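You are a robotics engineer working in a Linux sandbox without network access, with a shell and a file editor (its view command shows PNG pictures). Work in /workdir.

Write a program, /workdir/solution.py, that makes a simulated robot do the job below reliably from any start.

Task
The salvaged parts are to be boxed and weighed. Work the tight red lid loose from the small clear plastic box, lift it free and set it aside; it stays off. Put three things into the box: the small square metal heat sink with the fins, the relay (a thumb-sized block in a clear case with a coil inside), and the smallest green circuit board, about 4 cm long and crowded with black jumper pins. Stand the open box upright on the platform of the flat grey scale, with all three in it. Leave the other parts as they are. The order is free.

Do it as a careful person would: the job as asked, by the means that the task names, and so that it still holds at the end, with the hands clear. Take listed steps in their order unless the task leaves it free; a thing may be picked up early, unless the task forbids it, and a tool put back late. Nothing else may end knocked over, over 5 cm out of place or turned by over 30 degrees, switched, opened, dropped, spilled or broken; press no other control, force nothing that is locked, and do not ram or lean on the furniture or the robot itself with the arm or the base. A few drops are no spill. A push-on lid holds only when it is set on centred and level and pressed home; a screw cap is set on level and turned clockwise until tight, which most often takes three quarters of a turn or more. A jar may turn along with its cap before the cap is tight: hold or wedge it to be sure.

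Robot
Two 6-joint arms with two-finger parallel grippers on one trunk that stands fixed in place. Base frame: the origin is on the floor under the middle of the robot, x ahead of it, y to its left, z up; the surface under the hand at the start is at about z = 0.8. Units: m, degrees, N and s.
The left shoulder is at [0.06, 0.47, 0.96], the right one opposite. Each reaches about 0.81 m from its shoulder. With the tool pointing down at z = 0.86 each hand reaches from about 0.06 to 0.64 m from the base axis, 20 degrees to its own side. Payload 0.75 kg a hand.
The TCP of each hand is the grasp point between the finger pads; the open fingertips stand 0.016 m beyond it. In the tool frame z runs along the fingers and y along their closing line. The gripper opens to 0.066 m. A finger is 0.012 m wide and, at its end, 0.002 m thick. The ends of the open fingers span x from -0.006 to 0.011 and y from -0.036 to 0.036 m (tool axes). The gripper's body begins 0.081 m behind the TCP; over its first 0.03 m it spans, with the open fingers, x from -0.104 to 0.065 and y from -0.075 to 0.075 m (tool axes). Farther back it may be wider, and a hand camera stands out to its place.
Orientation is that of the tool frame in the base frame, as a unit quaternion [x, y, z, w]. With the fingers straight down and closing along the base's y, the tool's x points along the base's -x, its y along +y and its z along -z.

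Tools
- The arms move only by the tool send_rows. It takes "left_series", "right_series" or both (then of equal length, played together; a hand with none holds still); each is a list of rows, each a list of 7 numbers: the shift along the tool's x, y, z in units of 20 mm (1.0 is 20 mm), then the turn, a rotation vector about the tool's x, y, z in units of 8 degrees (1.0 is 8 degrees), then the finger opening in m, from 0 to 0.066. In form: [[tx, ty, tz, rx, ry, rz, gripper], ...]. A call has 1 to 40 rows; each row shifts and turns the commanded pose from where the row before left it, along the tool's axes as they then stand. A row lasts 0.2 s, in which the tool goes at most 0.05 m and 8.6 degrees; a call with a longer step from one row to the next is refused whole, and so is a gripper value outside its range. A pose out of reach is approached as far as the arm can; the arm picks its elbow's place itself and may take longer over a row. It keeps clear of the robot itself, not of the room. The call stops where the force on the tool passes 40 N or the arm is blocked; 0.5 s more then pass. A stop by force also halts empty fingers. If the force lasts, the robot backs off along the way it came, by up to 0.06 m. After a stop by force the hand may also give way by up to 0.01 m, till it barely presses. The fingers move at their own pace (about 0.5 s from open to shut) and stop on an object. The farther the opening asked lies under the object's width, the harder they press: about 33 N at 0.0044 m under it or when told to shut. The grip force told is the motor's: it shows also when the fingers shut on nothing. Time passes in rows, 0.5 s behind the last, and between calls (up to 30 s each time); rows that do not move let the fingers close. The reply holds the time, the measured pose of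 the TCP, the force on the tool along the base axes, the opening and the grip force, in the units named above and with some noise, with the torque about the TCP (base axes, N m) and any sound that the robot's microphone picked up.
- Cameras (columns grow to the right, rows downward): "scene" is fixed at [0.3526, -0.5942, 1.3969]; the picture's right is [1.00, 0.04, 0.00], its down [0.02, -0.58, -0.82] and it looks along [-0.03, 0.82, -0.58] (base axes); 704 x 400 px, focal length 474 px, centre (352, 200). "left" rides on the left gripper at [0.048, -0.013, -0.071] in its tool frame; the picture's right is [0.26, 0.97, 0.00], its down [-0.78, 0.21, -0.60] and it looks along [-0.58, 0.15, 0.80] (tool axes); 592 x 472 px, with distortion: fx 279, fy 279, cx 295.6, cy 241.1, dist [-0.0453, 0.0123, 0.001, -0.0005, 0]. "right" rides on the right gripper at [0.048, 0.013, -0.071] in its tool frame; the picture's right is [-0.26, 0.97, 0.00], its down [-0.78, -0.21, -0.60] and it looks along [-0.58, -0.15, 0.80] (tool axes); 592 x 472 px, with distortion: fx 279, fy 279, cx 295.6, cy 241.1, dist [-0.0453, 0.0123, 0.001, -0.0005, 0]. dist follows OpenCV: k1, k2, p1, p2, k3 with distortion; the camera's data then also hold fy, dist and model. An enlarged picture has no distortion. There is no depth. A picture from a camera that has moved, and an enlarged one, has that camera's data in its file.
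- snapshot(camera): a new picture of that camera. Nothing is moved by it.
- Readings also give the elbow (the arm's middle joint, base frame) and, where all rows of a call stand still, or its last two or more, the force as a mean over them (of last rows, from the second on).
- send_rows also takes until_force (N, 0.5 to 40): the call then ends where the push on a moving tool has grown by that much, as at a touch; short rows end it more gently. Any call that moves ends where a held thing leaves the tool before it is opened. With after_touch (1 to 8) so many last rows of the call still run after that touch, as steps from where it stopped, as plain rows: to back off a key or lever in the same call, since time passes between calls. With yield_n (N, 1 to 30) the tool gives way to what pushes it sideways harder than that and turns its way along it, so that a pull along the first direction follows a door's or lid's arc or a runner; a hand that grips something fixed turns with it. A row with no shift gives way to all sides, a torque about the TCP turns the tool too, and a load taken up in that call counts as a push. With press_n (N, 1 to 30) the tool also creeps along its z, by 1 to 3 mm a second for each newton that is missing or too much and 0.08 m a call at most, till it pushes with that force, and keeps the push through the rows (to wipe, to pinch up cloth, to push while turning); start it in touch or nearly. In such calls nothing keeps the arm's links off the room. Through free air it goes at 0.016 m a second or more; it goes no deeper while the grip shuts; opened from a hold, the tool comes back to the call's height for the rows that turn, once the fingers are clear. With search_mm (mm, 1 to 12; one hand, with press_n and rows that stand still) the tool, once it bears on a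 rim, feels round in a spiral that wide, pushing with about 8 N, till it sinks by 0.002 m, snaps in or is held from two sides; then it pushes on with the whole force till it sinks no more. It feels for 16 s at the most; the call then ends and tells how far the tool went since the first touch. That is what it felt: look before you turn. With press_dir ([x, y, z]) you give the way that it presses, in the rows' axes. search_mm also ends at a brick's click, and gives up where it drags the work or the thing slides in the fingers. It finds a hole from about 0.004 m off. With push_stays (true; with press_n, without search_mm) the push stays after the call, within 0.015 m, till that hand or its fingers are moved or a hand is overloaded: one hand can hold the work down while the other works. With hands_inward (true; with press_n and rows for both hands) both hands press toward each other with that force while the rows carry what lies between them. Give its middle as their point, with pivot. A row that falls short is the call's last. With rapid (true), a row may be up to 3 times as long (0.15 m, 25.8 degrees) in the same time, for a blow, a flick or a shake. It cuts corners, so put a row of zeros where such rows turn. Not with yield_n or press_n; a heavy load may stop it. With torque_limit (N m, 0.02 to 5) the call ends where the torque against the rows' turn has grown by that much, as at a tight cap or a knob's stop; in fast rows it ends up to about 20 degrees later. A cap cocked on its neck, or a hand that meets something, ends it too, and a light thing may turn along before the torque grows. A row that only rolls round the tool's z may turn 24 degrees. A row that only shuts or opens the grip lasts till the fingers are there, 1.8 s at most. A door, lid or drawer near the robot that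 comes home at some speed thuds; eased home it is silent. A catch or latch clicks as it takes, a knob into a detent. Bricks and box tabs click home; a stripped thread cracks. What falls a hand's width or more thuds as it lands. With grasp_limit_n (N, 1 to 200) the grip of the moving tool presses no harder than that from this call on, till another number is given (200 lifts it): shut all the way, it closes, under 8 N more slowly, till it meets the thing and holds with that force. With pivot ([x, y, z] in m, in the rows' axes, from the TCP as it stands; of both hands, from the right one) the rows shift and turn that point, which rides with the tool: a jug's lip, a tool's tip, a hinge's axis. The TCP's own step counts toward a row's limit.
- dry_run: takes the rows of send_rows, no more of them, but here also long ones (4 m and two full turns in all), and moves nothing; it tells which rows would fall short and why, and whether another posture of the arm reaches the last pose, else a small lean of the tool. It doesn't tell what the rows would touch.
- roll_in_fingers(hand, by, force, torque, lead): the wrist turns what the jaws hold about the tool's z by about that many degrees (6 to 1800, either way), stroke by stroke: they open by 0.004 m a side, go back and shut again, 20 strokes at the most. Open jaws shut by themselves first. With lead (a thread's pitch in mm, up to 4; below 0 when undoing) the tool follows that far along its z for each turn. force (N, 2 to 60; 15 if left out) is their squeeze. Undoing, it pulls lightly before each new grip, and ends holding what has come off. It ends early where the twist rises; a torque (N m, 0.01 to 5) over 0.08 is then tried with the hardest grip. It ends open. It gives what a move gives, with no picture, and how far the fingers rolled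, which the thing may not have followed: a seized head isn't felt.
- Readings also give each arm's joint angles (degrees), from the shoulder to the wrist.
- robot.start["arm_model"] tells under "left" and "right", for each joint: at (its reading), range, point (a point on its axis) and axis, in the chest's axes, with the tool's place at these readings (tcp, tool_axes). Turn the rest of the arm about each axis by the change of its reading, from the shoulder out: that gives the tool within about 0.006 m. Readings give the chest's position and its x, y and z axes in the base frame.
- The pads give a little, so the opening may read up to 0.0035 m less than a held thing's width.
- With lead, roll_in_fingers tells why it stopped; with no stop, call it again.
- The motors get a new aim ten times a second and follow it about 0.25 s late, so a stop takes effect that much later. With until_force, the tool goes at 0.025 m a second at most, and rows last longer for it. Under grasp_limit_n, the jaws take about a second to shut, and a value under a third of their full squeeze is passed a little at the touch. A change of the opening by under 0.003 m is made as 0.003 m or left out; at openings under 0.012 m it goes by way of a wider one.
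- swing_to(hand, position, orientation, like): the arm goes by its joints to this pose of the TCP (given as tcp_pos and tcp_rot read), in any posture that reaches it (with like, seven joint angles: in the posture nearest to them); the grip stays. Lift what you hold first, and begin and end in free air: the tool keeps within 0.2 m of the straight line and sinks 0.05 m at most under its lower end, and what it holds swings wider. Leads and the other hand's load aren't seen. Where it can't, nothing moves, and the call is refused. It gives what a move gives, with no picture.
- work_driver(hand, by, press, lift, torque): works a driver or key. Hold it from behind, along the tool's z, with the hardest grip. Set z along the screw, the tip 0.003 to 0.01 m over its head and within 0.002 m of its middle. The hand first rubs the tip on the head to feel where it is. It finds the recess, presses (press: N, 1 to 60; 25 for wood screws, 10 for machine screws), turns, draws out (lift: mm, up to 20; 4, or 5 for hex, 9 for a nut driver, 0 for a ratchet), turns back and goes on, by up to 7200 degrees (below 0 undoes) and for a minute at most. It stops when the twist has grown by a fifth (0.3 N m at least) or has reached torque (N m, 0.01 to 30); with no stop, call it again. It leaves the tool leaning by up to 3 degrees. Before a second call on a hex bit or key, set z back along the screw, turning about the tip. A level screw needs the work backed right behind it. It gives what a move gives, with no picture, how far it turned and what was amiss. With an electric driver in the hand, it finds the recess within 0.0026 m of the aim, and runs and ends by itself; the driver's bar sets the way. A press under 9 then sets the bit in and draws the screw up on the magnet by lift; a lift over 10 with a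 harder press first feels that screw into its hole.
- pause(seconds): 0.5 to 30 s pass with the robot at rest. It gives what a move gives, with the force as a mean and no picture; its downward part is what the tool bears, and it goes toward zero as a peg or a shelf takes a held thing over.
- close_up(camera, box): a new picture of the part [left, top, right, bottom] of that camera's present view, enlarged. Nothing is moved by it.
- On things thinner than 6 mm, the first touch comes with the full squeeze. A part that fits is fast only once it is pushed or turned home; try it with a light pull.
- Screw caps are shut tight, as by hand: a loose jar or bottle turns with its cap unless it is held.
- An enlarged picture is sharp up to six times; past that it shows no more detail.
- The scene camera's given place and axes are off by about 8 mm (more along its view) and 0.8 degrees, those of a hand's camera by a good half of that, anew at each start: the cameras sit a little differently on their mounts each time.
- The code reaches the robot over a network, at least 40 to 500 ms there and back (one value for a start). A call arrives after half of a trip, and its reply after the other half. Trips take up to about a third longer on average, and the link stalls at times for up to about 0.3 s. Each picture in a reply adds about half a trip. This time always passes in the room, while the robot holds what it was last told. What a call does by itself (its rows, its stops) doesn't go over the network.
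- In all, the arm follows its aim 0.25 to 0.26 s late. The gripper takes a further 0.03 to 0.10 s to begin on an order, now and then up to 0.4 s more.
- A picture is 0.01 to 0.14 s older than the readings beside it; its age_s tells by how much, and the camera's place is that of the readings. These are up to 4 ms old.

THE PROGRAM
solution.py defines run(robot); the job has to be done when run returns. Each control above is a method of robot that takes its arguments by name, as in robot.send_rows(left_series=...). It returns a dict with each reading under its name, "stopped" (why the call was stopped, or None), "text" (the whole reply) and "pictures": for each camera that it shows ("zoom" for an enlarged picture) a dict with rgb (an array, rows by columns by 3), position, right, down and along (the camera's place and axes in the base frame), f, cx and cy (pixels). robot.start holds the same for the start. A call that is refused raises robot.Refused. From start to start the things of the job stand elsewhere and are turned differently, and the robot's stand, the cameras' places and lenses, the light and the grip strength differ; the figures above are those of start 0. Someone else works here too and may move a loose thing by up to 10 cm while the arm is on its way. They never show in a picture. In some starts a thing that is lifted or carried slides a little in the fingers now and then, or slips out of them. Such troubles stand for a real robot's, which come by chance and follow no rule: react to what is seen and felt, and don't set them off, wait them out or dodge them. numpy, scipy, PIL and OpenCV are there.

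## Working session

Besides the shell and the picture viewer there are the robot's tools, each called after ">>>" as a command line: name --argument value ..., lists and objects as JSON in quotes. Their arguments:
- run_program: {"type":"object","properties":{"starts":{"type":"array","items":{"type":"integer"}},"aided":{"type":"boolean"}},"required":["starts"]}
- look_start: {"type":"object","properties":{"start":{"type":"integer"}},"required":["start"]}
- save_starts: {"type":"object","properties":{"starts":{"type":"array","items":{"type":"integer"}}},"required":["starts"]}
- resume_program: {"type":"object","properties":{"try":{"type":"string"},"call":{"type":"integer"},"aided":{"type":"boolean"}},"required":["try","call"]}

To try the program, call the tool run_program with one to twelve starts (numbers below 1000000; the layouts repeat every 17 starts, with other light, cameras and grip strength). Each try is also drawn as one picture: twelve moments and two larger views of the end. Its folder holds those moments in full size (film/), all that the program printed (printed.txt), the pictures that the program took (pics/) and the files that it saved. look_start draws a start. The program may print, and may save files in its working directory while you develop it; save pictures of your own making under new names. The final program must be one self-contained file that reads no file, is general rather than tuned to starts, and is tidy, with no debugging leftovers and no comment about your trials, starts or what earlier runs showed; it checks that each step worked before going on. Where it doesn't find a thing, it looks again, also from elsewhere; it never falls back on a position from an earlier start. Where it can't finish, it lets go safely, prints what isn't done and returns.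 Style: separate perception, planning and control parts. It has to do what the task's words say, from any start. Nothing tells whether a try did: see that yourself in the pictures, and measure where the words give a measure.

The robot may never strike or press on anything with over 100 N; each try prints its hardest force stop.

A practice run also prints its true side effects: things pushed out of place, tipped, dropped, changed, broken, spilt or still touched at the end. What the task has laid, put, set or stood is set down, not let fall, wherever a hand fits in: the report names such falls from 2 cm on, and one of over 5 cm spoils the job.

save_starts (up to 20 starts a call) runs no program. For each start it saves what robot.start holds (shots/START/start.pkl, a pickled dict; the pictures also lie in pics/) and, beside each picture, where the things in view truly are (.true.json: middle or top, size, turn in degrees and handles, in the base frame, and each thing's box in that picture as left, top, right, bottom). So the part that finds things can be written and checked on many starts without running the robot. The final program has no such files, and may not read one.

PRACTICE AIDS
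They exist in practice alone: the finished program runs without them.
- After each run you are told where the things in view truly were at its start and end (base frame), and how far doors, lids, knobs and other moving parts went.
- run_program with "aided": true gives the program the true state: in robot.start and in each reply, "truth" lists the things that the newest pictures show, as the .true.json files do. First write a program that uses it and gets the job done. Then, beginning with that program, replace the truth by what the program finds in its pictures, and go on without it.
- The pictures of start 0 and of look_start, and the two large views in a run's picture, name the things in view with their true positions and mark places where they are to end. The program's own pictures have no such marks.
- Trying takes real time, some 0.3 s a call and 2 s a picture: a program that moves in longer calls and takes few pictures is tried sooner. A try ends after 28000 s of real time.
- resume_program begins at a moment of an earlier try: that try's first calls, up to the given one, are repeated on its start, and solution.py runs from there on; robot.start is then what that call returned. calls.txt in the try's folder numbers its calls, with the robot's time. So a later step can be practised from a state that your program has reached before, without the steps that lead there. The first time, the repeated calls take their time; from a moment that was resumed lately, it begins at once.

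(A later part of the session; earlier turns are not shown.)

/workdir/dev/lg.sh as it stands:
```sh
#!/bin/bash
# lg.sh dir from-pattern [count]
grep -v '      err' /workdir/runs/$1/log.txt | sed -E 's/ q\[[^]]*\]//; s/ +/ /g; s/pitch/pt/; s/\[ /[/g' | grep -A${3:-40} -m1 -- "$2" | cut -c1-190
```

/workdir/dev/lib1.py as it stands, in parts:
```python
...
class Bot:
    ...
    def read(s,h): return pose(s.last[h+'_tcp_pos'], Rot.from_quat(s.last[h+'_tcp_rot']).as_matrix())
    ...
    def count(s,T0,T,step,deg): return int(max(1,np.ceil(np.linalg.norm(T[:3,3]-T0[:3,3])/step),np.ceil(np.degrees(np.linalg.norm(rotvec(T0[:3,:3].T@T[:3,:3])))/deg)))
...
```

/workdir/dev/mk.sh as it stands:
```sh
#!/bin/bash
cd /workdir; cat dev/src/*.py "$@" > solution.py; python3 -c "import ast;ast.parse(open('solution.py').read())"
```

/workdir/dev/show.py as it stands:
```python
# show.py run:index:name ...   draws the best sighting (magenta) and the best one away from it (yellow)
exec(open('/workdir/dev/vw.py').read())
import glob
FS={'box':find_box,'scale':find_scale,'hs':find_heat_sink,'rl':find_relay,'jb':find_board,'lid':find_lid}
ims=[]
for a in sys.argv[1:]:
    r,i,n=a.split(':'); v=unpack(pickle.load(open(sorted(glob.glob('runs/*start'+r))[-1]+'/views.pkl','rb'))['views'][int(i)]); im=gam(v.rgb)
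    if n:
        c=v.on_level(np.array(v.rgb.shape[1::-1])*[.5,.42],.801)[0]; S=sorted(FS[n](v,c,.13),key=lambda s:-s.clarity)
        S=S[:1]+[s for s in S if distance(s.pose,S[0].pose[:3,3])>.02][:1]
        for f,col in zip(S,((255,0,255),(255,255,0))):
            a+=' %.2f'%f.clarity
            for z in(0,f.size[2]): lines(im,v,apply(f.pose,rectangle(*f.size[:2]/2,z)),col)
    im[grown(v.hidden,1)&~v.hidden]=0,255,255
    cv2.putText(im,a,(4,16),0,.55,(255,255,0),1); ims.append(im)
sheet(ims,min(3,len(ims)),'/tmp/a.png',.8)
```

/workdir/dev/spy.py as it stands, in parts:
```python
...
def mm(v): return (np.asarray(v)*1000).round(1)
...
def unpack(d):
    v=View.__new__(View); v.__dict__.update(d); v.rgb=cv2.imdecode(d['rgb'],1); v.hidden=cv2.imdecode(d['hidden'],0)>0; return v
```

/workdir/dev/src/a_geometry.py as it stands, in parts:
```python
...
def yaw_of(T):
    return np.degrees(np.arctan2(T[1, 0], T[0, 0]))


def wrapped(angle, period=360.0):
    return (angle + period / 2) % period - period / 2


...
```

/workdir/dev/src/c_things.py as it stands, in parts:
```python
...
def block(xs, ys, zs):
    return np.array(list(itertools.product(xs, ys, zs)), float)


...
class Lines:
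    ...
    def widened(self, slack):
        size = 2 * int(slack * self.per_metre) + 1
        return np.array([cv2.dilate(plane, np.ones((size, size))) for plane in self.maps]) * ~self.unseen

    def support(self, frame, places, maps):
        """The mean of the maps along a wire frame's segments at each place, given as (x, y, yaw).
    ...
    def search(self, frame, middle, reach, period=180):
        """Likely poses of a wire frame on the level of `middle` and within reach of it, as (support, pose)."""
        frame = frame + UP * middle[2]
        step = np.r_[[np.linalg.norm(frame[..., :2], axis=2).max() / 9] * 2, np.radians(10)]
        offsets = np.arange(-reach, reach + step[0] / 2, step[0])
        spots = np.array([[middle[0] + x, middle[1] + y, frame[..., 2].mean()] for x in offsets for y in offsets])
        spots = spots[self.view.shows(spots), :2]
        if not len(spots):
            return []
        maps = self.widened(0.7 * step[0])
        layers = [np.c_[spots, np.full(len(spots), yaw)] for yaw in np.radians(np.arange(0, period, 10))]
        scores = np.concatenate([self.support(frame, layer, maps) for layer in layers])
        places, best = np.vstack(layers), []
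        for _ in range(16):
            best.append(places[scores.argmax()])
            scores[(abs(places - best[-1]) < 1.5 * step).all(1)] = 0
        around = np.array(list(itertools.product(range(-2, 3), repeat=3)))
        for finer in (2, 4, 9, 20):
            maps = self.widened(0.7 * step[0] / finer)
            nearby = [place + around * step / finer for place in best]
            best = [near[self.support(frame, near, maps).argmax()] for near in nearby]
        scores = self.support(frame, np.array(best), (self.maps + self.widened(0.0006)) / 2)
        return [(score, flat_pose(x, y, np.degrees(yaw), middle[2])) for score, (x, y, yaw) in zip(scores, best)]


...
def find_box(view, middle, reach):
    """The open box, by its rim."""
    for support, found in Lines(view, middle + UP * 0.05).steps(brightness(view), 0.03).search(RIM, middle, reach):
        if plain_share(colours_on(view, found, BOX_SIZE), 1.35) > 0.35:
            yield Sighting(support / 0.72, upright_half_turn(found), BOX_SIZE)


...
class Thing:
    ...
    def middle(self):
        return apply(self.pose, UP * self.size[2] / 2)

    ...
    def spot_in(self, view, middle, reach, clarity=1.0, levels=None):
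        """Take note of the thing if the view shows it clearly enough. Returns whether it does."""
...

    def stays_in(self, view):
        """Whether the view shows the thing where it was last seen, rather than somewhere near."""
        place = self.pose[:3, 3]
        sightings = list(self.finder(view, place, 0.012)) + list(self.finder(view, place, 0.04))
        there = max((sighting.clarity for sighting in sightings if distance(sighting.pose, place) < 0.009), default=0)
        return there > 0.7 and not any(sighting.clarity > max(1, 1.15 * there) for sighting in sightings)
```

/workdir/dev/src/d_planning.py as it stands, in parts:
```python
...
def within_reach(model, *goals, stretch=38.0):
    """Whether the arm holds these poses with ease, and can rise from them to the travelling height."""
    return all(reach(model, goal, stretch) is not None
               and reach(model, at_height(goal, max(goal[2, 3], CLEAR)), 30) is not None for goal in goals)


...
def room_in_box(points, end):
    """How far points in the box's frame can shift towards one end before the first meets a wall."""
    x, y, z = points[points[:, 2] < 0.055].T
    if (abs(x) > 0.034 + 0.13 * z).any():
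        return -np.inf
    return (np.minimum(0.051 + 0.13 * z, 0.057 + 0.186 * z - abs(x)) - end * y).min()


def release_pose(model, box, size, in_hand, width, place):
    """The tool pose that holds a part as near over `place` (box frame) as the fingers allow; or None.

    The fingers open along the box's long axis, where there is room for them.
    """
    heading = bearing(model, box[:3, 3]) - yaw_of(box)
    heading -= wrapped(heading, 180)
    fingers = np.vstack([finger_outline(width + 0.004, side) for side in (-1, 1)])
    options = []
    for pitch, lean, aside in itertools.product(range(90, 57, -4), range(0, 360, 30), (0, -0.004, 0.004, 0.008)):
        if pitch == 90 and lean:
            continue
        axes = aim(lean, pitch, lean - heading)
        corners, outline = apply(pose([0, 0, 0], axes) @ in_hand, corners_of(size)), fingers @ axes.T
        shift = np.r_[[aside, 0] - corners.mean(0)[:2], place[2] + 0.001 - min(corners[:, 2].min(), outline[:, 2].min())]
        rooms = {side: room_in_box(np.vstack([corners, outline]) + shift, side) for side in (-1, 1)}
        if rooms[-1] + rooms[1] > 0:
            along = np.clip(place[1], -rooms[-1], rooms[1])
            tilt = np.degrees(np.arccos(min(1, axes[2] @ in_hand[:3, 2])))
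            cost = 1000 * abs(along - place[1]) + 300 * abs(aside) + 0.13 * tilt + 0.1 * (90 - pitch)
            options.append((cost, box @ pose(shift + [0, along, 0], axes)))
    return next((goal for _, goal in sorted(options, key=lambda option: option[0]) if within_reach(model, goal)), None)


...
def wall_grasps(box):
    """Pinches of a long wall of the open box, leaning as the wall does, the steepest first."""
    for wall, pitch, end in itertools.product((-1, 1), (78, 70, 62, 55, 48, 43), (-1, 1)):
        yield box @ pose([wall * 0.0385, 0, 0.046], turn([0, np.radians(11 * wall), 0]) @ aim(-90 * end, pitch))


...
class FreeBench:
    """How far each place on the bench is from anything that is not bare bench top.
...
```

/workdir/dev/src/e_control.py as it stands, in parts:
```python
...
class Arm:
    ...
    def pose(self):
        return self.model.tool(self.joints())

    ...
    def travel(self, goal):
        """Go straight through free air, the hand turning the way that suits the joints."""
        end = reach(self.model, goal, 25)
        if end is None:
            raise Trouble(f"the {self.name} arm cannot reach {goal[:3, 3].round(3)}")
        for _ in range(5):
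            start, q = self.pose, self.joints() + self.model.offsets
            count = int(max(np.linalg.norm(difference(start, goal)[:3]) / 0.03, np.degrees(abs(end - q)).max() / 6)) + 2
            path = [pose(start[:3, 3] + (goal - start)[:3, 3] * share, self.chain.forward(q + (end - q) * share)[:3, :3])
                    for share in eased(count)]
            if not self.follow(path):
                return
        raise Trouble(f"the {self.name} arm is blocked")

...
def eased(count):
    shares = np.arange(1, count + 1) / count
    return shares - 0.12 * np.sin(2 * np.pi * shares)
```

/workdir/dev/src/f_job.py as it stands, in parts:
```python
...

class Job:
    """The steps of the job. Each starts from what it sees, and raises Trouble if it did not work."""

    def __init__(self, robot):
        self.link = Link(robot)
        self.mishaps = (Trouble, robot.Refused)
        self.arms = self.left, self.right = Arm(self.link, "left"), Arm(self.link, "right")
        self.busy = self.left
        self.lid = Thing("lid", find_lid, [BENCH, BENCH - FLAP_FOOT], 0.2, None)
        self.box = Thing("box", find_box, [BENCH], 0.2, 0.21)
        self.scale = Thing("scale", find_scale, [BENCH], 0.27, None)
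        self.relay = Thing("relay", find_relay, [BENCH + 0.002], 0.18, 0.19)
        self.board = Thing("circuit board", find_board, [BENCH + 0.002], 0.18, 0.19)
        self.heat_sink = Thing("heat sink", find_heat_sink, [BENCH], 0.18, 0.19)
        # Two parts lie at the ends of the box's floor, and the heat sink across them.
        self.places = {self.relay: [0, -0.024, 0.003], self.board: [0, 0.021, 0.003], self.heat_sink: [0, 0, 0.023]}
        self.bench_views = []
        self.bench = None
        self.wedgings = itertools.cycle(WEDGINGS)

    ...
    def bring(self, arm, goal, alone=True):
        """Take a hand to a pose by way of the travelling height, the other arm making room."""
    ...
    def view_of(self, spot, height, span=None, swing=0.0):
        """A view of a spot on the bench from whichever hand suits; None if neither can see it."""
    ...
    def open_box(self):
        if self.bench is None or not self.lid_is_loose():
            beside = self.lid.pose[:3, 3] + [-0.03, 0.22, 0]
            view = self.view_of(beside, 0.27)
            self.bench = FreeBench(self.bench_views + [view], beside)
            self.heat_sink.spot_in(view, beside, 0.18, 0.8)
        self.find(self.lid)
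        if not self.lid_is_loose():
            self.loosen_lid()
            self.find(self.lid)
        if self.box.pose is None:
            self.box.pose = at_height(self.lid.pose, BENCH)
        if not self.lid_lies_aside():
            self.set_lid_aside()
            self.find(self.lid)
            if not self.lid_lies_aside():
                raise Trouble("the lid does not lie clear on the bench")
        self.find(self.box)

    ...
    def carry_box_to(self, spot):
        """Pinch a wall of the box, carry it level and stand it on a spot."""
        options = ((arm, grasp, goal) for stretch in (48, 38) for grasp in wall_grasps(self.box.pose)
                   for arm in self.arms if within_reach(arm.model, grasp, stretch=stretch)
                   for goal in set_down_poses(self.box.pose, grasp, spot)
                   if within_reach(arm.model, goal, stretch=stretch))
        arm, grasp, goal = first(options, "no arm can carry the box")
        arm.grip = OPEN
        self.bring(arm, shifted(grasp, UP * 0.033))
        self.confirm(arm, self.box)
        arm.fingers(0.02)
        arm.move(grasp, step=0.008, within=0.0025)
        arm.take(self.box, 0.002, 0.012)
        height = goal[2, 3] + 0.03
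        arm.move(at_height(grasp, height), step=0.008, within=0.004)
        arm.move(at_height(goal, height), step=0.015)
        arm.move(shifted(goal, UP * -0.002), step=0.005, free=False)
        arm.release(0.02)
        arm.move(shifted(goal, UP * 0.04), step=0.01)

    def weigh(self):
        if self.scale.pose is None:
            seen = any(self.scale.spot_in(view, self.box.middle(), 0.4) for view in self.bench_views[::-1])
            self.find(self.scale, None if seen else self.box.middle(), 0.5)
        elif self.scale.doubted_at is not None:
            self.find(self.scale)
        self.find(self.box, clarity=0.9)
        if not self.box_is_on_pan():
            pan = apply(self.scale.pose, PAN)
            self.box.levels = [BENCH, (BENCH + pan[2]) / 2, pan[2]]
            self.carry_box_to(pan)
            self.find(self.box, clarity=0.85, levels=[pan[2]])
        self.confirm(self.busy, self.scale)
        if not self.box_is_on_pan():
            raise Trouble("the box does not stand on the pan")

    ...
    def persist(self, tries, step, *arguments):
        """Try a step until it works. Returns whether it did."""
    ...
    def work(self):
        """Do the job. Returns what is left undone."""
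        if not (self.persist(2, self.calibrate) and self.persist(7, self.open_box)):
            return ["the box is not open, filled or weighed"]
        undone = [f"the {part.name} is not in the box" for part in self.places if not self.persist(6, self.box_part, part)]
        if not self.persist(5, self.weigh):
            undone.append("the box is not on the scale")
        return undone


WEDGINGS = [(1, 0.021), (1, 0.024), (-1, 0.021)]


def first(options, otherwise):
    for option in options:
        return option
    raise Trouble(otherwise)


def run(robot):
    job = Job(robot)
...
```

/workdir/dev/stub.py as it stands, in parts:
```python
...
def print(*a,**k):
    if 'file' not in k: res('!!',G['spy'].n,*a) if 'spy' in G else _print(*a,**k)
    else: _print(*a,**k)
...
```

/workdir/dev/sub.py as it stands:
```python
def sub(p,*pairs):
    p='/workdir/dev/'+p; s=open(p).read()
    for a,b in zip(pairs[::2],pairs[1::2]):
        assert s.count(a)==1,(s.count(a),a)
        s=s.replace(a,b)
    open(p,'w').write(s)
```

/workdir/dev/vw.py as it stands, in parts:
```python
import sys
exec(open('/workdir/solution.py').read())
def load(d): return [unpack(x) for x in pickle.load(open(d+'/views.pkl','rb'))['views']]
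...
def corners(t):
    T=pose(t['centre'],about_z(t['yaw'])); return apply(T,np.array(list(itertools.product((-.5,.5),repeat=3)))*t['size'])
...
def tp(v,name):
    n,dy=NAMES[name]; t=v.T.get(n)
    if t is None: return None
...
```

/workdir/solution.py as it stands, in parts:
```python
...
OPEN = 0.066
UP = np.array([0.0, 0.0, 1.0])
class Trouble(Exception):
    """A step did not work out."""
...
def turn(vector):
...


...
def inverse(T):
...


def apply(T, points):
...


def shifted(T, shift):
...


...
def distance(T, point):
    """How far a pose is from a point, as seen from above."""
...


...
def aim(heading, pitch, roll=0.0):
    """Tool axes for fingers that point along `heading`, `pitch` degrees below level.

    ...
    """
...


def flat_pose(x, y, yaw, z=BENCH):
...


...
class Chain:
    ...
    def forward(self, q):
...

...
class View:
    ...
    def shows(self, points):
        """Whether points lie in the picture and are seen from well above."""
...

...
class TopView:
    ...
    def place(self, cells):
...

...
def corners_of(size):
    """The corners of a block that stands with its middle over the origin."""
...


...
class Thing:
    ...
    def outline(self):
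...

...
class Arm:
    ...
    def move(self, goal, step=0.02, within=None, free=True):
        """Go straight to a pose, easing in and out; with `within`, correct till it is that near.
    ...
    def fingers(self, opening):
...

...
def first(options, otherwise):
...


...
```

View /workdir/runs/043_start240/film.png

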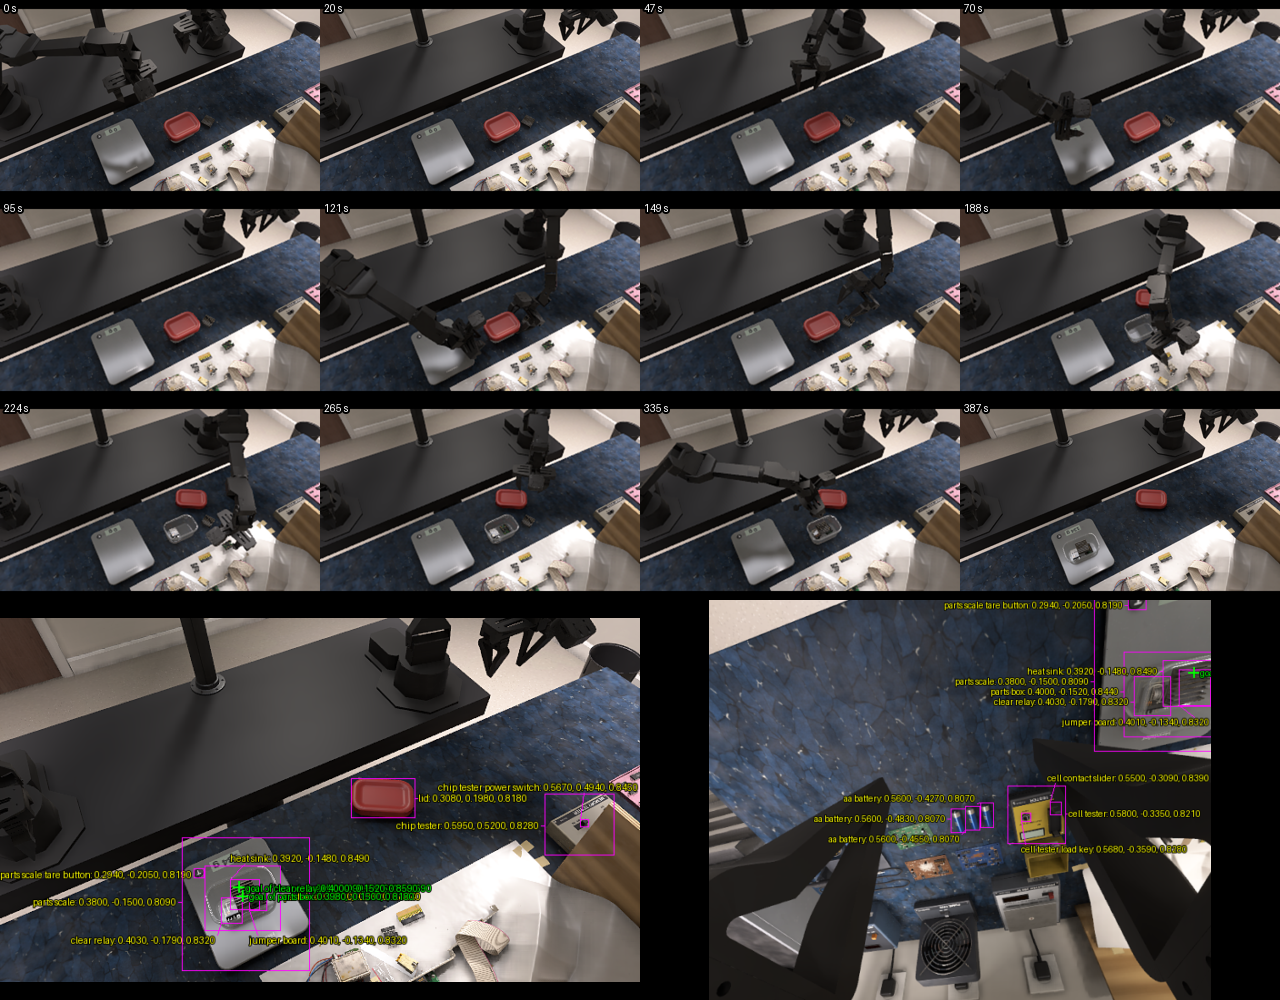

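```bash
cd /workdir && dev/lg.sh 043_start240 "## /weigh" 48; echo; dev/lg.sh 043_start243 "## /weigh" 30; grep -n "heat sink" runs/043_start240/log.txt | head -12; grep -n "heat sink" runs/043_start239/log.txt | head -14
```

```text
## /weigh
 v44 scale SEEN 1.09/1.00 [382.9 -145.9 800. ] y90 t0 h18 d[-0.7 2.7]
143 t298 L n14 p[330.2 419.7 1082. ] pt90 F[1 0 -9] w66.0/0 spare memory chip[550 682 806 y-98 t0] 
144 t301 R n10 p[315.5 -191.3 1001.3] pt85 F[-9 -9 -4] w66.0/0 
145 snapshot right 
 v45 scale SEEN 1.40/1.00 [383.6 -149.7 800. ] y-90 t0 h18 d[0. -1.2]
146 t304 R n10 p[328.8 -417.8 1080. ] pt90 F[1 1 -9] w66.0/0 spare memory chip[524 682 806 y-90 t0] spare memory chip[550 682 806 y-98 t0] 
147 t308 L n16 p[388.8 107.9 924. ] pt85 F[-13 14 -2] w66.0/0 
148 close_up left 
 v46 box SEEN 0.98/0.90 [431.3 79.1 800. ] y-1 t0 h53 d[5.7 0.6]
149 t312 L n14 p[329.1 419.6 1082.7] pt90 F[2 -1 -7] w66.0/0 spare memory chip[524 682 806 y-90 t0] spare memory chip[550 682 806 y-98 t0] 
150 t318 R n24 p[394.9 79.4 899.1] pt67 F[-14 -24 -2] w66.0/0 
151 t319 R n3 p[394.2 79. 879.4] pt67 F[4 6 6] w66.0/0 
152 snapshot right 
 v47 box STAYS 1.16 best 1.16 d[5.7 0.6]
153 t322 R n4 p[392.3 78.7 875.2] pt68 F[-7 -13 1] w19.8/0 
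154 t324 R n5 p[394.9 82.5 872.1] pt65 F[4 4 23] w20.0/1 box[425 81 826 y-91 t0] hs[423 81 831 y180 t3] jb[423 99 814 y1 t0] rl[424 54 815 y-95 t0] 
155 t325 R n5 p[395.8 84.4 872.1] pt64 F[-5 -9 34] w20.0/1 box[425 82 826 y-91 t0] hs[424 83 831 y180 t3] jb[424 101 814 y1 t0] rl[425 55 815 y-95 t0] 
156 t327 R n5 p[396. 85.3 872.3] pt64 F[10 16 5] w19.8/0 box[426 83 826 y-91 t0] hs[425 84 831 y179 t3] jb[425 102 814 y0 t0] rl[425 56 814 y-95 t0] stopped in row 3 (right hand): the force 
157 t328 R n5 p[396. 85.4 872.7] pt65 F[-7 -13 6] w19.6/0 box[426 83 826 y-92 t0] rl[425 57 815 y-95 t0] 
158 t330 R n4 p[393.8 86.2 870.2] pt65 F[-13 -19 2] w0.0/26 box[429 84 826 y-92 t0] hs[427 84 831 y-180 t3] jb[426 102 814 y1 t0] rl[428 57 814 y-95 t0] 
159 t332 R n4 p[393.8 86.4 871.4] pt65 F[-6 -10 -1] w19.9/0 box[425 84 831 y-92 t9] hs[413 86 834 y180 t10] jb[423 102 818 y1 t9] rl[425 58 819 y-94 t9] 
!! 159 Setback: the fingers missed the box.
## /clear_hands
160 t334 L n4 p[329.2 420.3 1086.6] pt89 F[-2 0 -3] w66.0/0 box[426 84 830 y-92 t7] hs[414 86 834 y180 t8] jb[423 102 817 y1 t7] rl[425 58 818 y-94 t7] 
161 t335 R n3 p[393. 84.9 892.3] pt65 F[2 3 -7] w20.0/0 box[429 84 826 y-92 t0] hs[420 86 831 y178 t3] jb[425 102 814 y0 t0] rl[428 58 814 y-94 t0] 
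162 t337 R n4 p[393. 84.8 893.9] pt65 F[-2 -2 -6] w66.0/0 
## /weigh
163 t342 R n23 p[330.9 -418.5 1081.8] pt90 F[0 1 -9] w66.0/0 spare memory chip[524 682 806 y-90 t0] spare memory chip[550 682 806 y-98 t0] 
164 t346 L n16 p[393.9 110.3 920.3] pt86 F[-11 14 -2] w66.0/0 
165 close_up left 
 v48 box SEEN 1.20/0.90 [432.3 86.3 800. ] y-2 t0 h53 d[-0.3 0.8]
166 t351 L n14 p[332.3 418.2 1081.1] pt90 F[-1 -2 -10] w66.0/0 spare memory chip[524 682 806 y-90 t0] spare memory chip[550 682 806 y-98 t0] 
167 t356 R n24 p[394.4 86.7 898.7] pt60 F[-14 -23 -2] w66.0/0 
168 t358 R n3 p[394. 88.5 878.9] pt60 F[3 6 6] w66.0/0 
169 snapshot right 
 v49 box STAYS 1.05 best 1.05 d[-0.3 0.8]
170 t360 R n4 p[392.8 88.4 874.9] pt60 F[-6 -8 1] w20.4/0 
171 t362 R n5 p[392.4 88.3 848.4] pt60 F[-2 -3 6] w20.4/0 
172 t363 R n2 p[393. 89.3 847.7] pt60 F[-14 -18 3] w20.4/0 hs[421 87 831 y177 t4] rl[428 58 815 y-94 t2] 
173 t365 R n4 p[395.5 89.1 848.9] pt60 F[-9 -14 5] w5.1/32 box[429 83 827 y-93 t1] hs[417 87 832 y177 t8] jb[425 102 814 y0 t1] rl[428 57 815 y-96 t0] 
174 t367 R n7 p[396.7 84.1 886.8] pt60 F[3 3 -9] w6.8/33 box[426 80 852 y-89 t13] hs[417 83 859 y-178 t9] jb[422 99 840 y4 t13] rl[427 55 839 y-91 t13] 
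175 t368 R n3 p[392.3 88.1 893.7] pt60 F[1 0 -9] w6.8/33 box[421 85 859 y-89 t13] hs[413 88 866 y-178 t9] jb[418 103 847 y4 t13] rl[423 59 846 y-91 t13] 
176 t373 R n17 p[364.2 -147.1 894.2] pt60 F[12 11 -5] w6.8/33 box[394 -150 859 y-89 t13] hs[385 -147 866 y-177 t9] jb[390 -131 848 y5 t13] rl[395 -175 846 y-90 t13] 
177 t375 R n8 p[365.4 -145.8 870.7] pt59 F[2 0 14] w6.1/33 box[400 -152 844 y-93 t0] hs[388 -148 850 y177 t10] jb[401 -134 832 y-1 t0] rl[403 -179 832 y-94 t0] 
178 t377 R n4 p[365.6 -146. 870.5] pt59 F[0 0 0] w20.2/0 hs[393 -148 849 y176 t3] jb[401 -134 832 y0 t0] 
179 t379 R n5 p[364.3 -149.5 905.6] pt60 F[-2 0 -11] w20.2/0 hs[392 -148 849 y177 t3] 
180 t383 R n13 p[364.1 -172.1 929.8] pt85 F[-10 -12 -4] w66.0/0 
181 close_up right 

## /weigh
 v39 scale not 0.97/1.00 [434.1 -148.7 800. ] y92 t0 h18 d[1.1 4.1]
 v39 scale SEEN 1.26/1.00 [432.4 -152.5 800. ] y-89 t0 h18 d[-0.7 0.3]
137 t273 L n14 p[329.1 420.8 1079.3] pt90 F[0 -1 -10] w66.1/0 
138 t276 R n10 p[356.5 -194.5 1008. ] pt85 F[-12 -11 -5] w66.1/0 
139 snapshot right 
 v40 scale SEEN 1.40/1.00 [433.1 -153.8 800. ] y-90 t0 h18 d[-0. -1.]
140 t279 R n9 p[330.6 -417.9 1078.2] pt90 F[0 1 -11] w66.1/0 
141 t283 L n16 p[438.1 105.4 928.8] pt85 F[-16 16 -4] w66.1/0 
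142 close_up left 
 v41 box SEEN 1.20/0.90 [473.2 78.5 800. ] y-1 t0 h53 d[-0.8 0.3]
143 t286 L n14 p[332.4 418. 1080.3] pt90 F[2 0 -9] w66.1/0 
144 t291 R n22 p[437.3 76.7 900.2] pt60 F[-20 -25 -3] w66.1/0 
145 t292 R n3 p[434.8 80.8 881.2] pt60 F[6 6 6] w66.1/0 
146 snapshot right 
 v42 box STAYS 1.06 best 1.06 d[-0.8 0.3]
147 t295 R n4 p[434.1 80.8 878.6] pt60 F[0 -1 4] w20.3/0 
148 t297 R n6 p[435. 80.1 844.7] pt60 F[6 8 6] w20.3/0 
149 t298 R n4 p[436. 79. 842.1] pt60 F[-8 -10 2] w3.2/24 box[469 81 826 y-91 t0] hs[467 81 831 y0 t3] jb[465 101 814 y0 t0] rl[471 55 815 y-91 t0] 
150 t300 R n8 p[435.6 77.2 889.9] pt61 F[-1 -3 -10] w9.4/0 box[467 81 863 y-89 t12] hs[466 80 869 y2 t12] jb[459 100 852 y3 t12] rl[467 55 851 y-88 t12] 
151 t302 R n2 p[435.5 77.9 893.6] pt60 F[11 13 -7] w4.3/24 box[469 82 870 y-89 t3] hs[469 82 875 y-8 t3] jb[479 100 857 y2 t3] rl[477 60 857 y-82 t3] 
152 t306 R n17 p[411.2 -151. 893.6] pt60 F[15 10 -5] w4.1/24 box[443 -147 871 y-89 t4] hs[444 -147 876 y-9 t2] jb[453 -129 858 y1 t4] rl[451 -169 858 y-83 t4] 
153 t308 R n8 p[413. -152.4 865.9] pt59 F[0 1 8] w4.1/24 box[446 -149 845 y-89 t1] hs[446 -149 850 y-9 t3] jb[456 -131 832 y1 t1] rl[454 -172 833 y-83 t1] 
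154 t309 R n4 p[412.7 -152.9 863.7] pt60 F[3 0 6] w20.2/0 box[446 -149 844 y-89 t0] hs[448 -149 849 y-8 t3] jb[456 -131 832 y1 t0] rl[454 -172 832 y-83 t0] 
155 t311 R n6 p[412.6 -154.2 904.1] pt60 F[-1 -1 -10] w20.2/0 hs[448 -149 849 y-7 t3] 
156 t315 R n15 p[405.3 -173.3 937.4] pt85 F[-14 -12 -4] w65.9/0 
157 close_up right 
 v43 box SEEN 1.16/0.85 [448. -152.8 818. ] y0 t0 h53 d[-1.1 -1. ]
158 snapshot right 
 v44 scale STAYS 1.15 best 1.15 d[-0. -1.]
159 t318 R n11 p[329.1 -419.8 1080.5] pt90 F[0 2 -8] w65.9/0 
70:   v16 heat sink not 0.32/0.80 [557.5 201.2 800. ] y20 t0 h14 d[122.8   1.8]
144:   v23 heat sink not 0.30/1.00 [614.   67.7 800. ] y107 t0 h14 d[ 179.4 -131.8]
184:   v29 heat sink not  
216:## /box_part:heat sink
220:   v34 heat sink not 0.09/1.00 [652.8  67.5 800. ] y167 t0 h14 d[ 218.2 -131.9]
224:   v35 heat sink not 0.05/1.00 [648.   45.9 800. ] y12 t0 h14 d[ 213.3 -153.6]
228:   v36 heat sink not  
232:   v37 heat sink not  
236:   v38 heat sink not 0.28/1.00 [432.6  50.3 800. ] y85 t0 h14 d[  -2.  -149.1]
240:   v39 heat sink SEEN 1.47/1.00 [434.3 199.3 800. ] y117 t0 h14 d[-0.3 -0.1]
244:   v40 heat sink SEEN 1.46/0.85 [434.1 200.  800. ] y117 t0 h14 d[-0.5  0.6]
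245:## /box_part:heat sink/pick:heat sink
70:   v16 heat sink not 0.56/0.80 [518.5  67.8 800. ] y178 t0 h14 d[  31.7 -154.2]
144:   v23 heat sink not 0.28/1.00 [639.6  21.6 800. ] y7 t0 h14 d[ 152.9 -200.3]
184:   v29 heat sink not 0.22/1.00 [574.8  -1.9 800. ] y126 t0 h14 d[  88.1 -223.8]
189:   v30 heat sink not 0.14/1.00 [566.6  -6.7 800. ] y127 t0 h14 d[  79.8 -228.7]
225:## /box_part:heat sink
229:   v36 heat sink not 0.25/1.00 [578.4  -4.3 800. ] y107 t0 h14 d[  91.6 -226.3]
233:   v37 heat sink not 0.36/1.00 [582.2  -9.3 800. ] y118 t0 h14 d[  95.4 -231.2]
237:   v38 heat sink not 0.37/1.00 [ 625.6 -133.4  800. ] y161 t0 h14 d[ 138.8 -355.4]
241:   v39 heat sink SEEN 1.51/1.00 [485.6 223.1 800. ] y37 t0 h14 d[-1.2  1.2]
242:## /box_part:heat sink/pick:heat sink
248:   v40 heat sink STAYS 1.54 best 1.54 d[-1.2  1.2]
255:## /box_part:heat sink/lower_into_box:heat sink
265:## /box_part:heat sink/shows_in_box:heat sink
271:   v43 heat sink SEEN 1.43/0.80 [415.9  32.9 823. ] y84 t0 h14 d[0.1 0.9]
```

```bash
cd /workdir && cat > dev/e47.py <<'EOF'
exec(open('/workdir/dev/vw.py').read())
import glob,re
A=[]
for r in sorted(sum([glob.glob(g) for g in sys.argv[1:]],[])):
    D=pickle.load(open(r+'/views.pkl','rb'))['views']
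    for i,d in enumerate(D):
        if d['stage']!='/weigh/confirm:box': continue
        row=[]
        for k in (i-1,i):
            v=unpack(D[k]); T=tp(v,'box')
            s=max(find_box(v,np.r_[T[:2,3]+[.003,-.002],.8],.12 if k<i else .012),key=lambda s:s.clarity,default=None)
            row+=[0,99,99,99] if s is None else [s.clarity,*mm(s.pose[:2,3]-T[:2,3]),wrapped(yaw_of(s.pose)-yaw_of(T),180)]
        if T[2,3]<.802: A.append(row); print(r[5:],i,D[i-1]['h'][0],D[i]['h'][0],np.round(row,2))
        break
A=np.array(A); print(np.median(A,0).round(2),A.std(0).round(2))
EOF
timeout 570 python3 dev/e47.py 'runs/043*' 'runs/040*' 'runs/039*' 'runs/038*' 'runs/037*'; python3 dev/show.py 240:46:box 240:47:box 240:48:box
```

```text
037_start210 41 l l [ 1.2   0.9   0.9  -1.    1.07  0.1   0.1  -1.39]
037_start211 53 l r [ 1.11  1.3  -0.5   0.28  1.01  0.1  -0.1  -2.  ]
037_start212 47 l r [ 1.22 -0.5   1.3   0.28  1.12 -0.6   0.5  -1.78]
037_start213 47 l l [ 1.2   0.5  -0.5   0.28  1.12  0.9  -1.3   1.  ]
037_start214 47 l r [ 1.22  0.5   1.9   0.    1.02 -1.1  -1.4  -0.5 ]
037_start216 74 l l [ 1.17  0.1   0.1   0.5   0.97  0.7  -5.5   1.11]
038_start209 41 l r [ 1.2  -0.7  -0.4   0.39  1.01 -0.9   5.    0.89]
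038_start215 43 l l [ 1.22  0.   -1.2  -0.61  0.97 -0.5  -8.1   2.  ]
038_start216 51 l l [ 1.1   1.8  -0.3  -0.22  1.05  0.3   0.6   0.61]
038_start217 42 l r [ 1.21 -0.7  -0.5   0.89  1.02 -1.4  -0.2   0.28]
038_start220 47 l r [ 1.21  0.1   2.1  -0.5   1.13  0.9   0.2  -1.5 ]
038_start224 44 l r [ 1.2  -0.3   1.5  -0.72  1.13 -0.5   0.3  -0.89]
038_start225 41 l r [ 1.24 -0.2   1.6  -0.39  1.   -0.7   1.1  -3.61]
038_start229 42 l r [ 1.25 -0.5   0.7  -0.61  1.16 -0.1  -0.1   0.28]
039_start215 41 l l [  1.23  -0.7   -1.9   -0.39   0.86  18.2  -25.2  -83.89]
039_start225 41 l r [ 1.25 -0.1   0.9   0.39  1.09  0.7   0.9  -0.5 ]
039_start230 44 l l [ 1.26 -0.1   0.5   1.    1.09  0.5  -0.2   0.22]
039_start231 41 l r [ 1.22 -0.1   1.6  -0.11  1.08 -0.6  -0.9  -1.28]
039_start232 41 l l [ 1.06  0.4  -0.5   3.28  1.06 -0.1  -0.5   0.11]
039_start233 41 l l [ 1.15  0.4  -0.1   1.78  1.12 -0.5   0.3  -0.11]
039_start234 42 l r [ 1.16 -0.7   1.3  -0.72  0.94 -0.9   2.4   0.5 ]
039_start235 45 r r [ 1.28 -1.   -1.5  -0.5   1.16 -1.5  -0.5  -0.5 ]
040_start215 45 l l [ 1.23 -0.5  -0.9   0.22  0.95 -0.9  -8.1   0.11]
040_start225 41 l r [ 1.24  0.3   1.3   0.    1.03  0.7  -0.2  -0.39]
040_start230 41 l l [ 1.26 -0.4  -0.1  -0.11  1.14 -0.1   0.3   0.89]
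040_start234 42 l r [ 1.25  0.2   0.5   0.11  1.02  1.1  -0.1  -1.  ]
040_start236 42 l r [ 1.18 -1.2   0.9   0.28  0.96  4.9   7.6   7.72]
040_start237 45 l r [ 1.22  0.5   2.7  -0.72  1.01  0.7  -0.2  -1.5 ]
040_start238 44 l l [ 1.21 -0.7   0.1   0.39  1.08  0.7   1.6   0.11]
040_start239 47 l r [ 1.22 -0.3   1.9   0.89  1.21  0.3   0.3   0.39]
043_start233 41 l l [ 1.21 -0.7  -0.1   0.78  0.84 -1.2  -5.8  -0.11]
043_start239 46 l r [ 1.23 -1.3   1.1   0.    1.21  0.1  -0.1   0.39]
043_start240 47 l r [ 1.19 -0.2   0.8   0.5   1.16 -0.1  -0.5   0.72]
043_start241 41 l r [ 1.23 -1.    0.8   0.5   1.12 -0.1  -0.9  -0.78]
043_start242 42 l r [ 1.2  -0.3   0.9   1.    1.03  0.6  -0.2   0.39]
043_start243 42 l r [ 1.2  -0.9   0.5   0.28  1.05 -1.5   3.1  -1.11]
[ 1.21 -0.25  0.6   0.25  1.05 -0.1  -0.1  -0.  ] [ 0.05  0.67  1.05  0.79  0.08  3.19  5.01 13.88]
```

View /tmp/a.png

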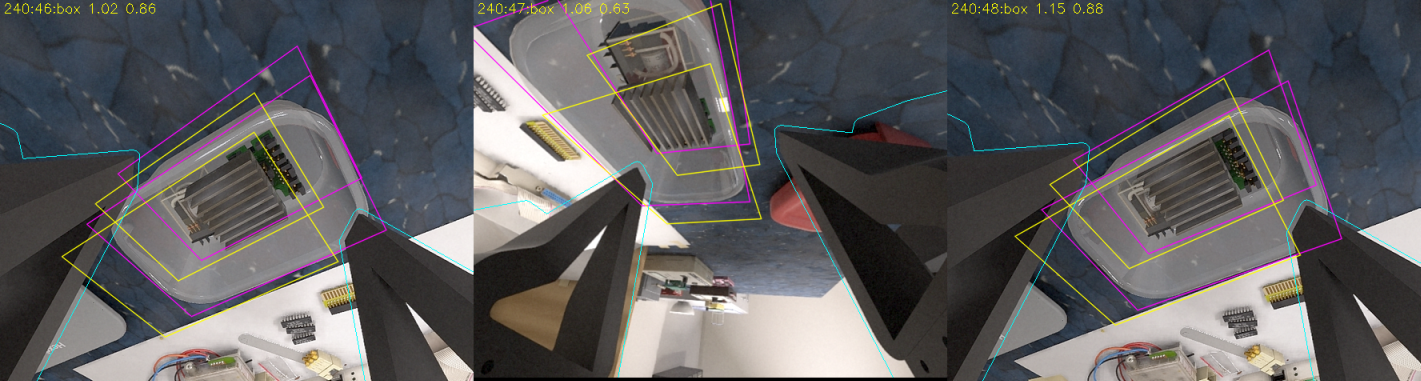

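```bash
cd /workdir && cp solution.py /tmp/old_solution.py && python3 - <<'EOF'
import os; os.chdir('dev'); exec(open('sub.py').read())
sub('src/c_things.py','''        places, best = np.vstack(layers), []
        for _ in range(16):
            best.append(places[scores.argmax()])
            scores[(abs(places - best[-1]) < 1.5 * step).all(1)] = 0
        around = np.array(list(itertools.product(range(-2, 3), repeat=3)))
        for finer in (2, 4, 9, 20):
            maps = self.widened(0.7 * step[0] / finer)
            nearby = [place + around * step / finer for place in best]
            best = [near[self.support(frame, near, maps).argmax()] for near in nearby]
        scores = self.support(frame, np.array(best), (self.maps + self.widened(0.0006)) / 2)
        return [(score, flat_pose(x, y, np.degrees(yaw), middle[2])) for score, (x, y, yaw) in zip(scores, best)]
''','''        places, seeds = np.vstack(layers), []
        for _ in range(16):
            seeds.append(places[scores.argmax()])
            scores[(abs(places - seeds[-1]) < 1.5 * step).all(1)] = 0
        fits = self.refined(frame, seeds, step, (2, 4, 9, 20))
        seeds = fits[0][1] + block(*[(-0.75, 0, 0.75)] * 2, (-0.3, 0.3)) * step
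        fits += self.refined(frame, seeds, step, (4, 9, 20))[:1]
        return [(score, flat_pose(x, y, np.degrees(yaw), middle[2])) for score, (x, y, yaw) in fits]

    def refined(self, frame, places, step, divisions):
        """The best fit near each place, in ever finer parts of a step, as (support, place); the best first."""
        around = block(*[range(-2, 3)] * 3)
        for finer in divisions:
            maps = self.widened(0.7 * step[0] / finer)
            nearby = [place + around * step / finer for place in places]
            places = [near[self.support(frame, near, maps).argmax()] for near in nearby]
        scores = self.support(frame, np.array(places), (self.maps + self.widened(0.0006)) / 2)
        return sorted(zip(scores, places), key=lambda fit: -fit[0])
''')
EOF
dev/mk.sh dev/spy.py dev/stub.py
cat > dev/e48.py <<'EOF'
import sys
exec(open('/workdir/dev/vw.py').read().replace('/workdir/solution.py',sys.argv[1]))
import glob,re
rng=np.random.default_rng(0)
for name,F,st in(('box',find_box,'find:box$'),('relay',find_relay,'(find|confirm):relay$')):
    E=[];C=[];t=time.time()
    for r in sorted(sum([glob.glob(g) for g in sys.argv[2:]],[])):
        D=pickle.load(open(r+'/views.pkl','rb'))['views']
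        for i,d in enumerate(D):
            if not re.search(st,d['stage']): continue
            v=unpack(d); T=tp(v,name)
            if not v.shows(T[None,:3,3])[0]: continue
            if name=='relay': T=T@flat_pose(0,-.003,0,0)
            S=[max(F(v,T[:3,3]+np.r_[rng.uniform(-.01,.01,2),0],.06),key=lambda s:s.clarity,default=None) for _ in range(3)]
            if None in S: continue
            E+=[distance(s.pose,T[:3,3])*1000 for s in S]; m=max(s.clarity for s in S); C+=[(s.clarity,m-s.clarity) for s in S]
    E=np.array(E);C=np.array(C)
    print(name,len(E),'err',np.percentile(E,[50,90,97,100]).round(1),'>4mm',(E>4).sum(),'clar',np.percentile(C[:,0],[0,3,10,50]).round(2),'short>.08',(C[:,1]>.08).sum(),'t%.2f'%((time.time()-t)/len(E)),flush=True)
EOF
(timeout 570 python3 dev/e48.py /tmp/old_solution.py 'runs/043*' 'runs/040*' > /tmp/o1.txt 2>&1 &); timeout 570 python3 dev/e48.py /workdir/solution.py 'runs/043*' 'runs/040*'; echo old; cat /tmp/o1.txt
```

```text
box 255 err [1.  2.1 2.8 3.6] >4mm 0 clar [1.03 1.09 1.15 1.22] short>.08 0 t0.21
relay 129 err [2.1 3.1 5.1 8.8] >4mm 9 clar [0.65 0.69 1.05 1.32] short>.08 7 t1.52
old
box 255 err [1.  2.1 2.8 5.8] >4mm 2 clar [0.99 1.07 1.14 1.21] short>.08 3 t0.15
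relay 129 err [2.1 3.  5.1 8.9] >4mm 9 clar [0.63 0.68 1.03 1.3 ] short>.08 8 t1.42
```

```bash
cd /workdir && python3 - <<'EOF'
import os; os.chdir('dev'); exec(open('sub.py').read())
sub('src/d_planning.py','''    """Pinches of a long wall of the open box, leaning as the wall does, the steepest first."""
    for wall, pitch, end in itertools.product((-1, 1), (78, 70, 62, 55, 48, 43), (-1, 1)):
        yield box @ pose([wall * 0.0385, 0, 0.046], turn([0, np.radians(11 * wall), 0]) @ aim(-90 * end, pitch))
''','''    """Pinches of a long wall of the open box, each with the pose to start from; the steepest first.

    The fingers lean as the wall does, and come down along it.
    """
    for wall, pitch, end in itertools.product((-1, 1), (78, 70, 62, 55, 48, 43), (-1, 1)):
        on_wall = box @ pose([wall * 0.0385, 0, 0.046], turn([0, np.radians(11 * wall), 0]))
        yield on_wall @ pose(UP * 0.034, aim(-90 * end, pitch)), on_wall @ pose([0, 0, 0], aim(-90 * end, pitch))
''')
sub('src/f_job.py','''        options = ((arm, grasp, goal) for stretch in (48, 38) for grasp in wall_grasps(self.box.pose)
                   for arm in self.arms if within_reach(arm.model, grasp, stretch=stretch)
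''','''        options = ((arm, start, grasp, goal) for stretch in (48, 38) for start, grasp in wall_grasps(self.box.pose)
                   for arm in self.arms if within_reach(arm.model, start, grasp, stretch=stretch)
''','''        arm, grasp, goal = first(options, "no arm can carry the box")
        arm.grip = OPEN
        self.bring(arm, shifted(grasp, UP * 0.033))
''','''        arm, start, grasp, goal = first(options, "no arm can carry the box")
        arm.grip = OPEN
        self.bring(arm, start)
''','''        arm.move(shifted(goal, UP * 0.04), step=0.01)
''','''        arm.move(goal @ inverse(grasp) @ start, step=0.01)
''','''            view = self.view_of(beside, 0.27)
            self.bench = FreeBench(self.bench_views + [view], beside)
            self.heat_sink.spot_in(view, beside, 0.18, 0.8)
''','''            views = self.bench_views + [self.view_of(beside, 0.27)]
            self.bench = FreeBench(views, beside)
            self.heat_sink.spot_in_any(views, beside, 0.18, 0.8)
''','''            seen = any(self.scale.spot_in(view, self.box.middle(), 0.4) for view in self.bench_views[::-1])
''','''            seen = self.scale.spot_in_any(self.bench_views, self.box.middle(), 0.4)
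''','''WEDGINGS = [(1, 0.021), (1, 0.024), (-1, 0.021)]


def first(options, otherwise):
    for option in options:
        return option
    raise Trouble(otherwise)


''','','''class Job:
''','''# Ways to wedge the lid, taken in turn: the end that is held, and the height of the wedging fingers.
WEDGINGS = [(1, 0.021), (1, 0.024), (-1, 0.021)]


def first(options, otherwise):
    for option in options:
        return option
    raise Trouble(otherwise)


class Job:
''','''        undone = [f"the {part.name} is not in the box" for part in self.places if not self.persist(6, self.box_part, part)]
''','''        undone = [f"the {part.name} is not in the box" for part in self.places
                  if not self.persist(6, self.box_part, part)]
''')
sub('src/c_things.py','''    def stays_in(self, view):
''','''    def spot_in_any(self, views, middle, reach, clarity=1.0):
        """Take note of the thing from the last of these views that shows it. Returns whether one does."""
        return any(self.spot_in(view, middle, reach, clarity) for view in views[::-1])

    def stays_in(self, view):
''')
EOF
dev/mk.sh; awk 'length>120{print FILENAME": "FNR": "length}' solution.py; grep -n -B3 "^# =====" solution.py | grep -v "=====\|^--" | head -40
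python3 - <<'EOF'
import ast,re
s=open('/workdir/solution.py').read(); t=ast.parse(s)
names=set()
for n in ast.walk(t):
    if isinstance(n,(ast.FunctionDef,ast.ClassDef)): names.add(n.name)
    if isinstance(n,ast.Assign):
        for x in n.targets:
            for y in ast.walk(x):
                if isinstance(y,ast.Name): names.add(y.id)
                if isinstance(y,ast.Attribute): names.add(y.attr)
print([n for n in names if len(re.findall(r'\b'+n+r'\b',s))<2])
EOF
```

```text
solution.py: 952: 121
solution.py: 1198: 121
20-    """A step did not work out."""
21-
22-
24-# Geometry
155-                   for weight, place, joints in masses)
156-
157-
159-# Perception: cameras and self-calibration
407-
408-
409-
411-# Perception: matching shapes
607-        return sorted(zip(scores, places), key=lambda fit: -fit[0])
608-
609-
611-# Perception: the things of the job
790-        return there > 0.7 and not any(sighting.clarity > max(1, 1.15 * there) for sighting in sightings)
791-
792-
794-# Planning
1033-                return goal
1034-    return None
1035-
1037-# Control
1230-    return shares - 0.12 * np.sin(2 * np.pi * shares)
1231-
1232-
1234-# The job
[]
```

```bash
cd /workdir && sed -n '952p;1198p' solution.py && python3 - <<'EOF'
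import os,glob; os.chdir('dev'); exec(open('sub.py').read())
sub('src/d_planning.py','''        shift = np.r_[[aside, 0] - corners.mean(0)[:2], place[2] + 0.001 - min(corners[:, 2].min(), outline[:, 2].min())]
        rooms = {side: room_in_box(np.vstack([corners, outline]) + shift, side) for side in (-1, 1)}
''','''        points = np.vstack([corners, outline])
        shift = np.r_[[aside, 0] - corners.mean(0)[:2], place[2] + 0.001 - points[:, 2].min()]
        rooms = {side: room_in_box(points + shift, side) for side in (-1, 1)}
''','''        corners, outline = apply(pose([0, 0, 0], axes) @ in_hand, corners_of(size)), fingers @ axes.T
        points = np.vstack([corners, outline])
''','''        corners = apply(pose([0, 0, 0], axes) @ in_hand, corners_of(size))
        points = np.vstack([corners, fingers @ axes.T])
''')
sub('src/e_control.py','''            path = [pose(start[:3, 3] + (goal - start)[:3, 3] * share, self.chain.forward(q + (end - q) * share)[:3, :3])
                    for share in eased(count)]
''','''            path = [pose(start[:3, 3] + (goal - start)[:3, 3] * share,
                         self.chain.forward(q + (end - q) * share)[:3, :3]) for share in eased(count)]
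''')
sub('src/f_job.py','''self.mishaps = (Trouble, robot.Refused)''','''self.mishaps = (Trouble, robot.Refused, ValueError, cv2.error)''',
'''            views = self.bench_views + [self.view_of(beside, 0.27)]
''','''            views = [view for view in self.bench_views + [self.view_of(beside, 0.27)] if view is not None]
''')
fs=sorted(glob.glob('src/*.py'))
for f in fs:
    s=open(f).read().strip('\n')+'\n'
    open(f,'w').write(s+('' if f==fs[-1] else '\n\n'))
EOF
dev/mk.sh; awk 'length>120{print FILENAME": "FNR": "length}' solution.py; python3 -c "
import re;s=open('/workdir/solution.py').read();print(len(re.findall(r'\n\n\n\n',s)),len(re.findall(r'[ \t]+\n',s)),s.count('\n'))"; dev/mk.sh dev/spy.py dev/stub.py
```

```text
        shift = np.r_[[aside, 0] - corners.mean(0)[:2], place[2] + 0.001 - min(corners[:, 2].min(), outline[:, 2].min())]
            path = [pose(start[:3, 3] + (goal - start)[:3, 3] * share, self.chain.forward(q + (end - q) * share)[:3, :3])
0 0 1595
```

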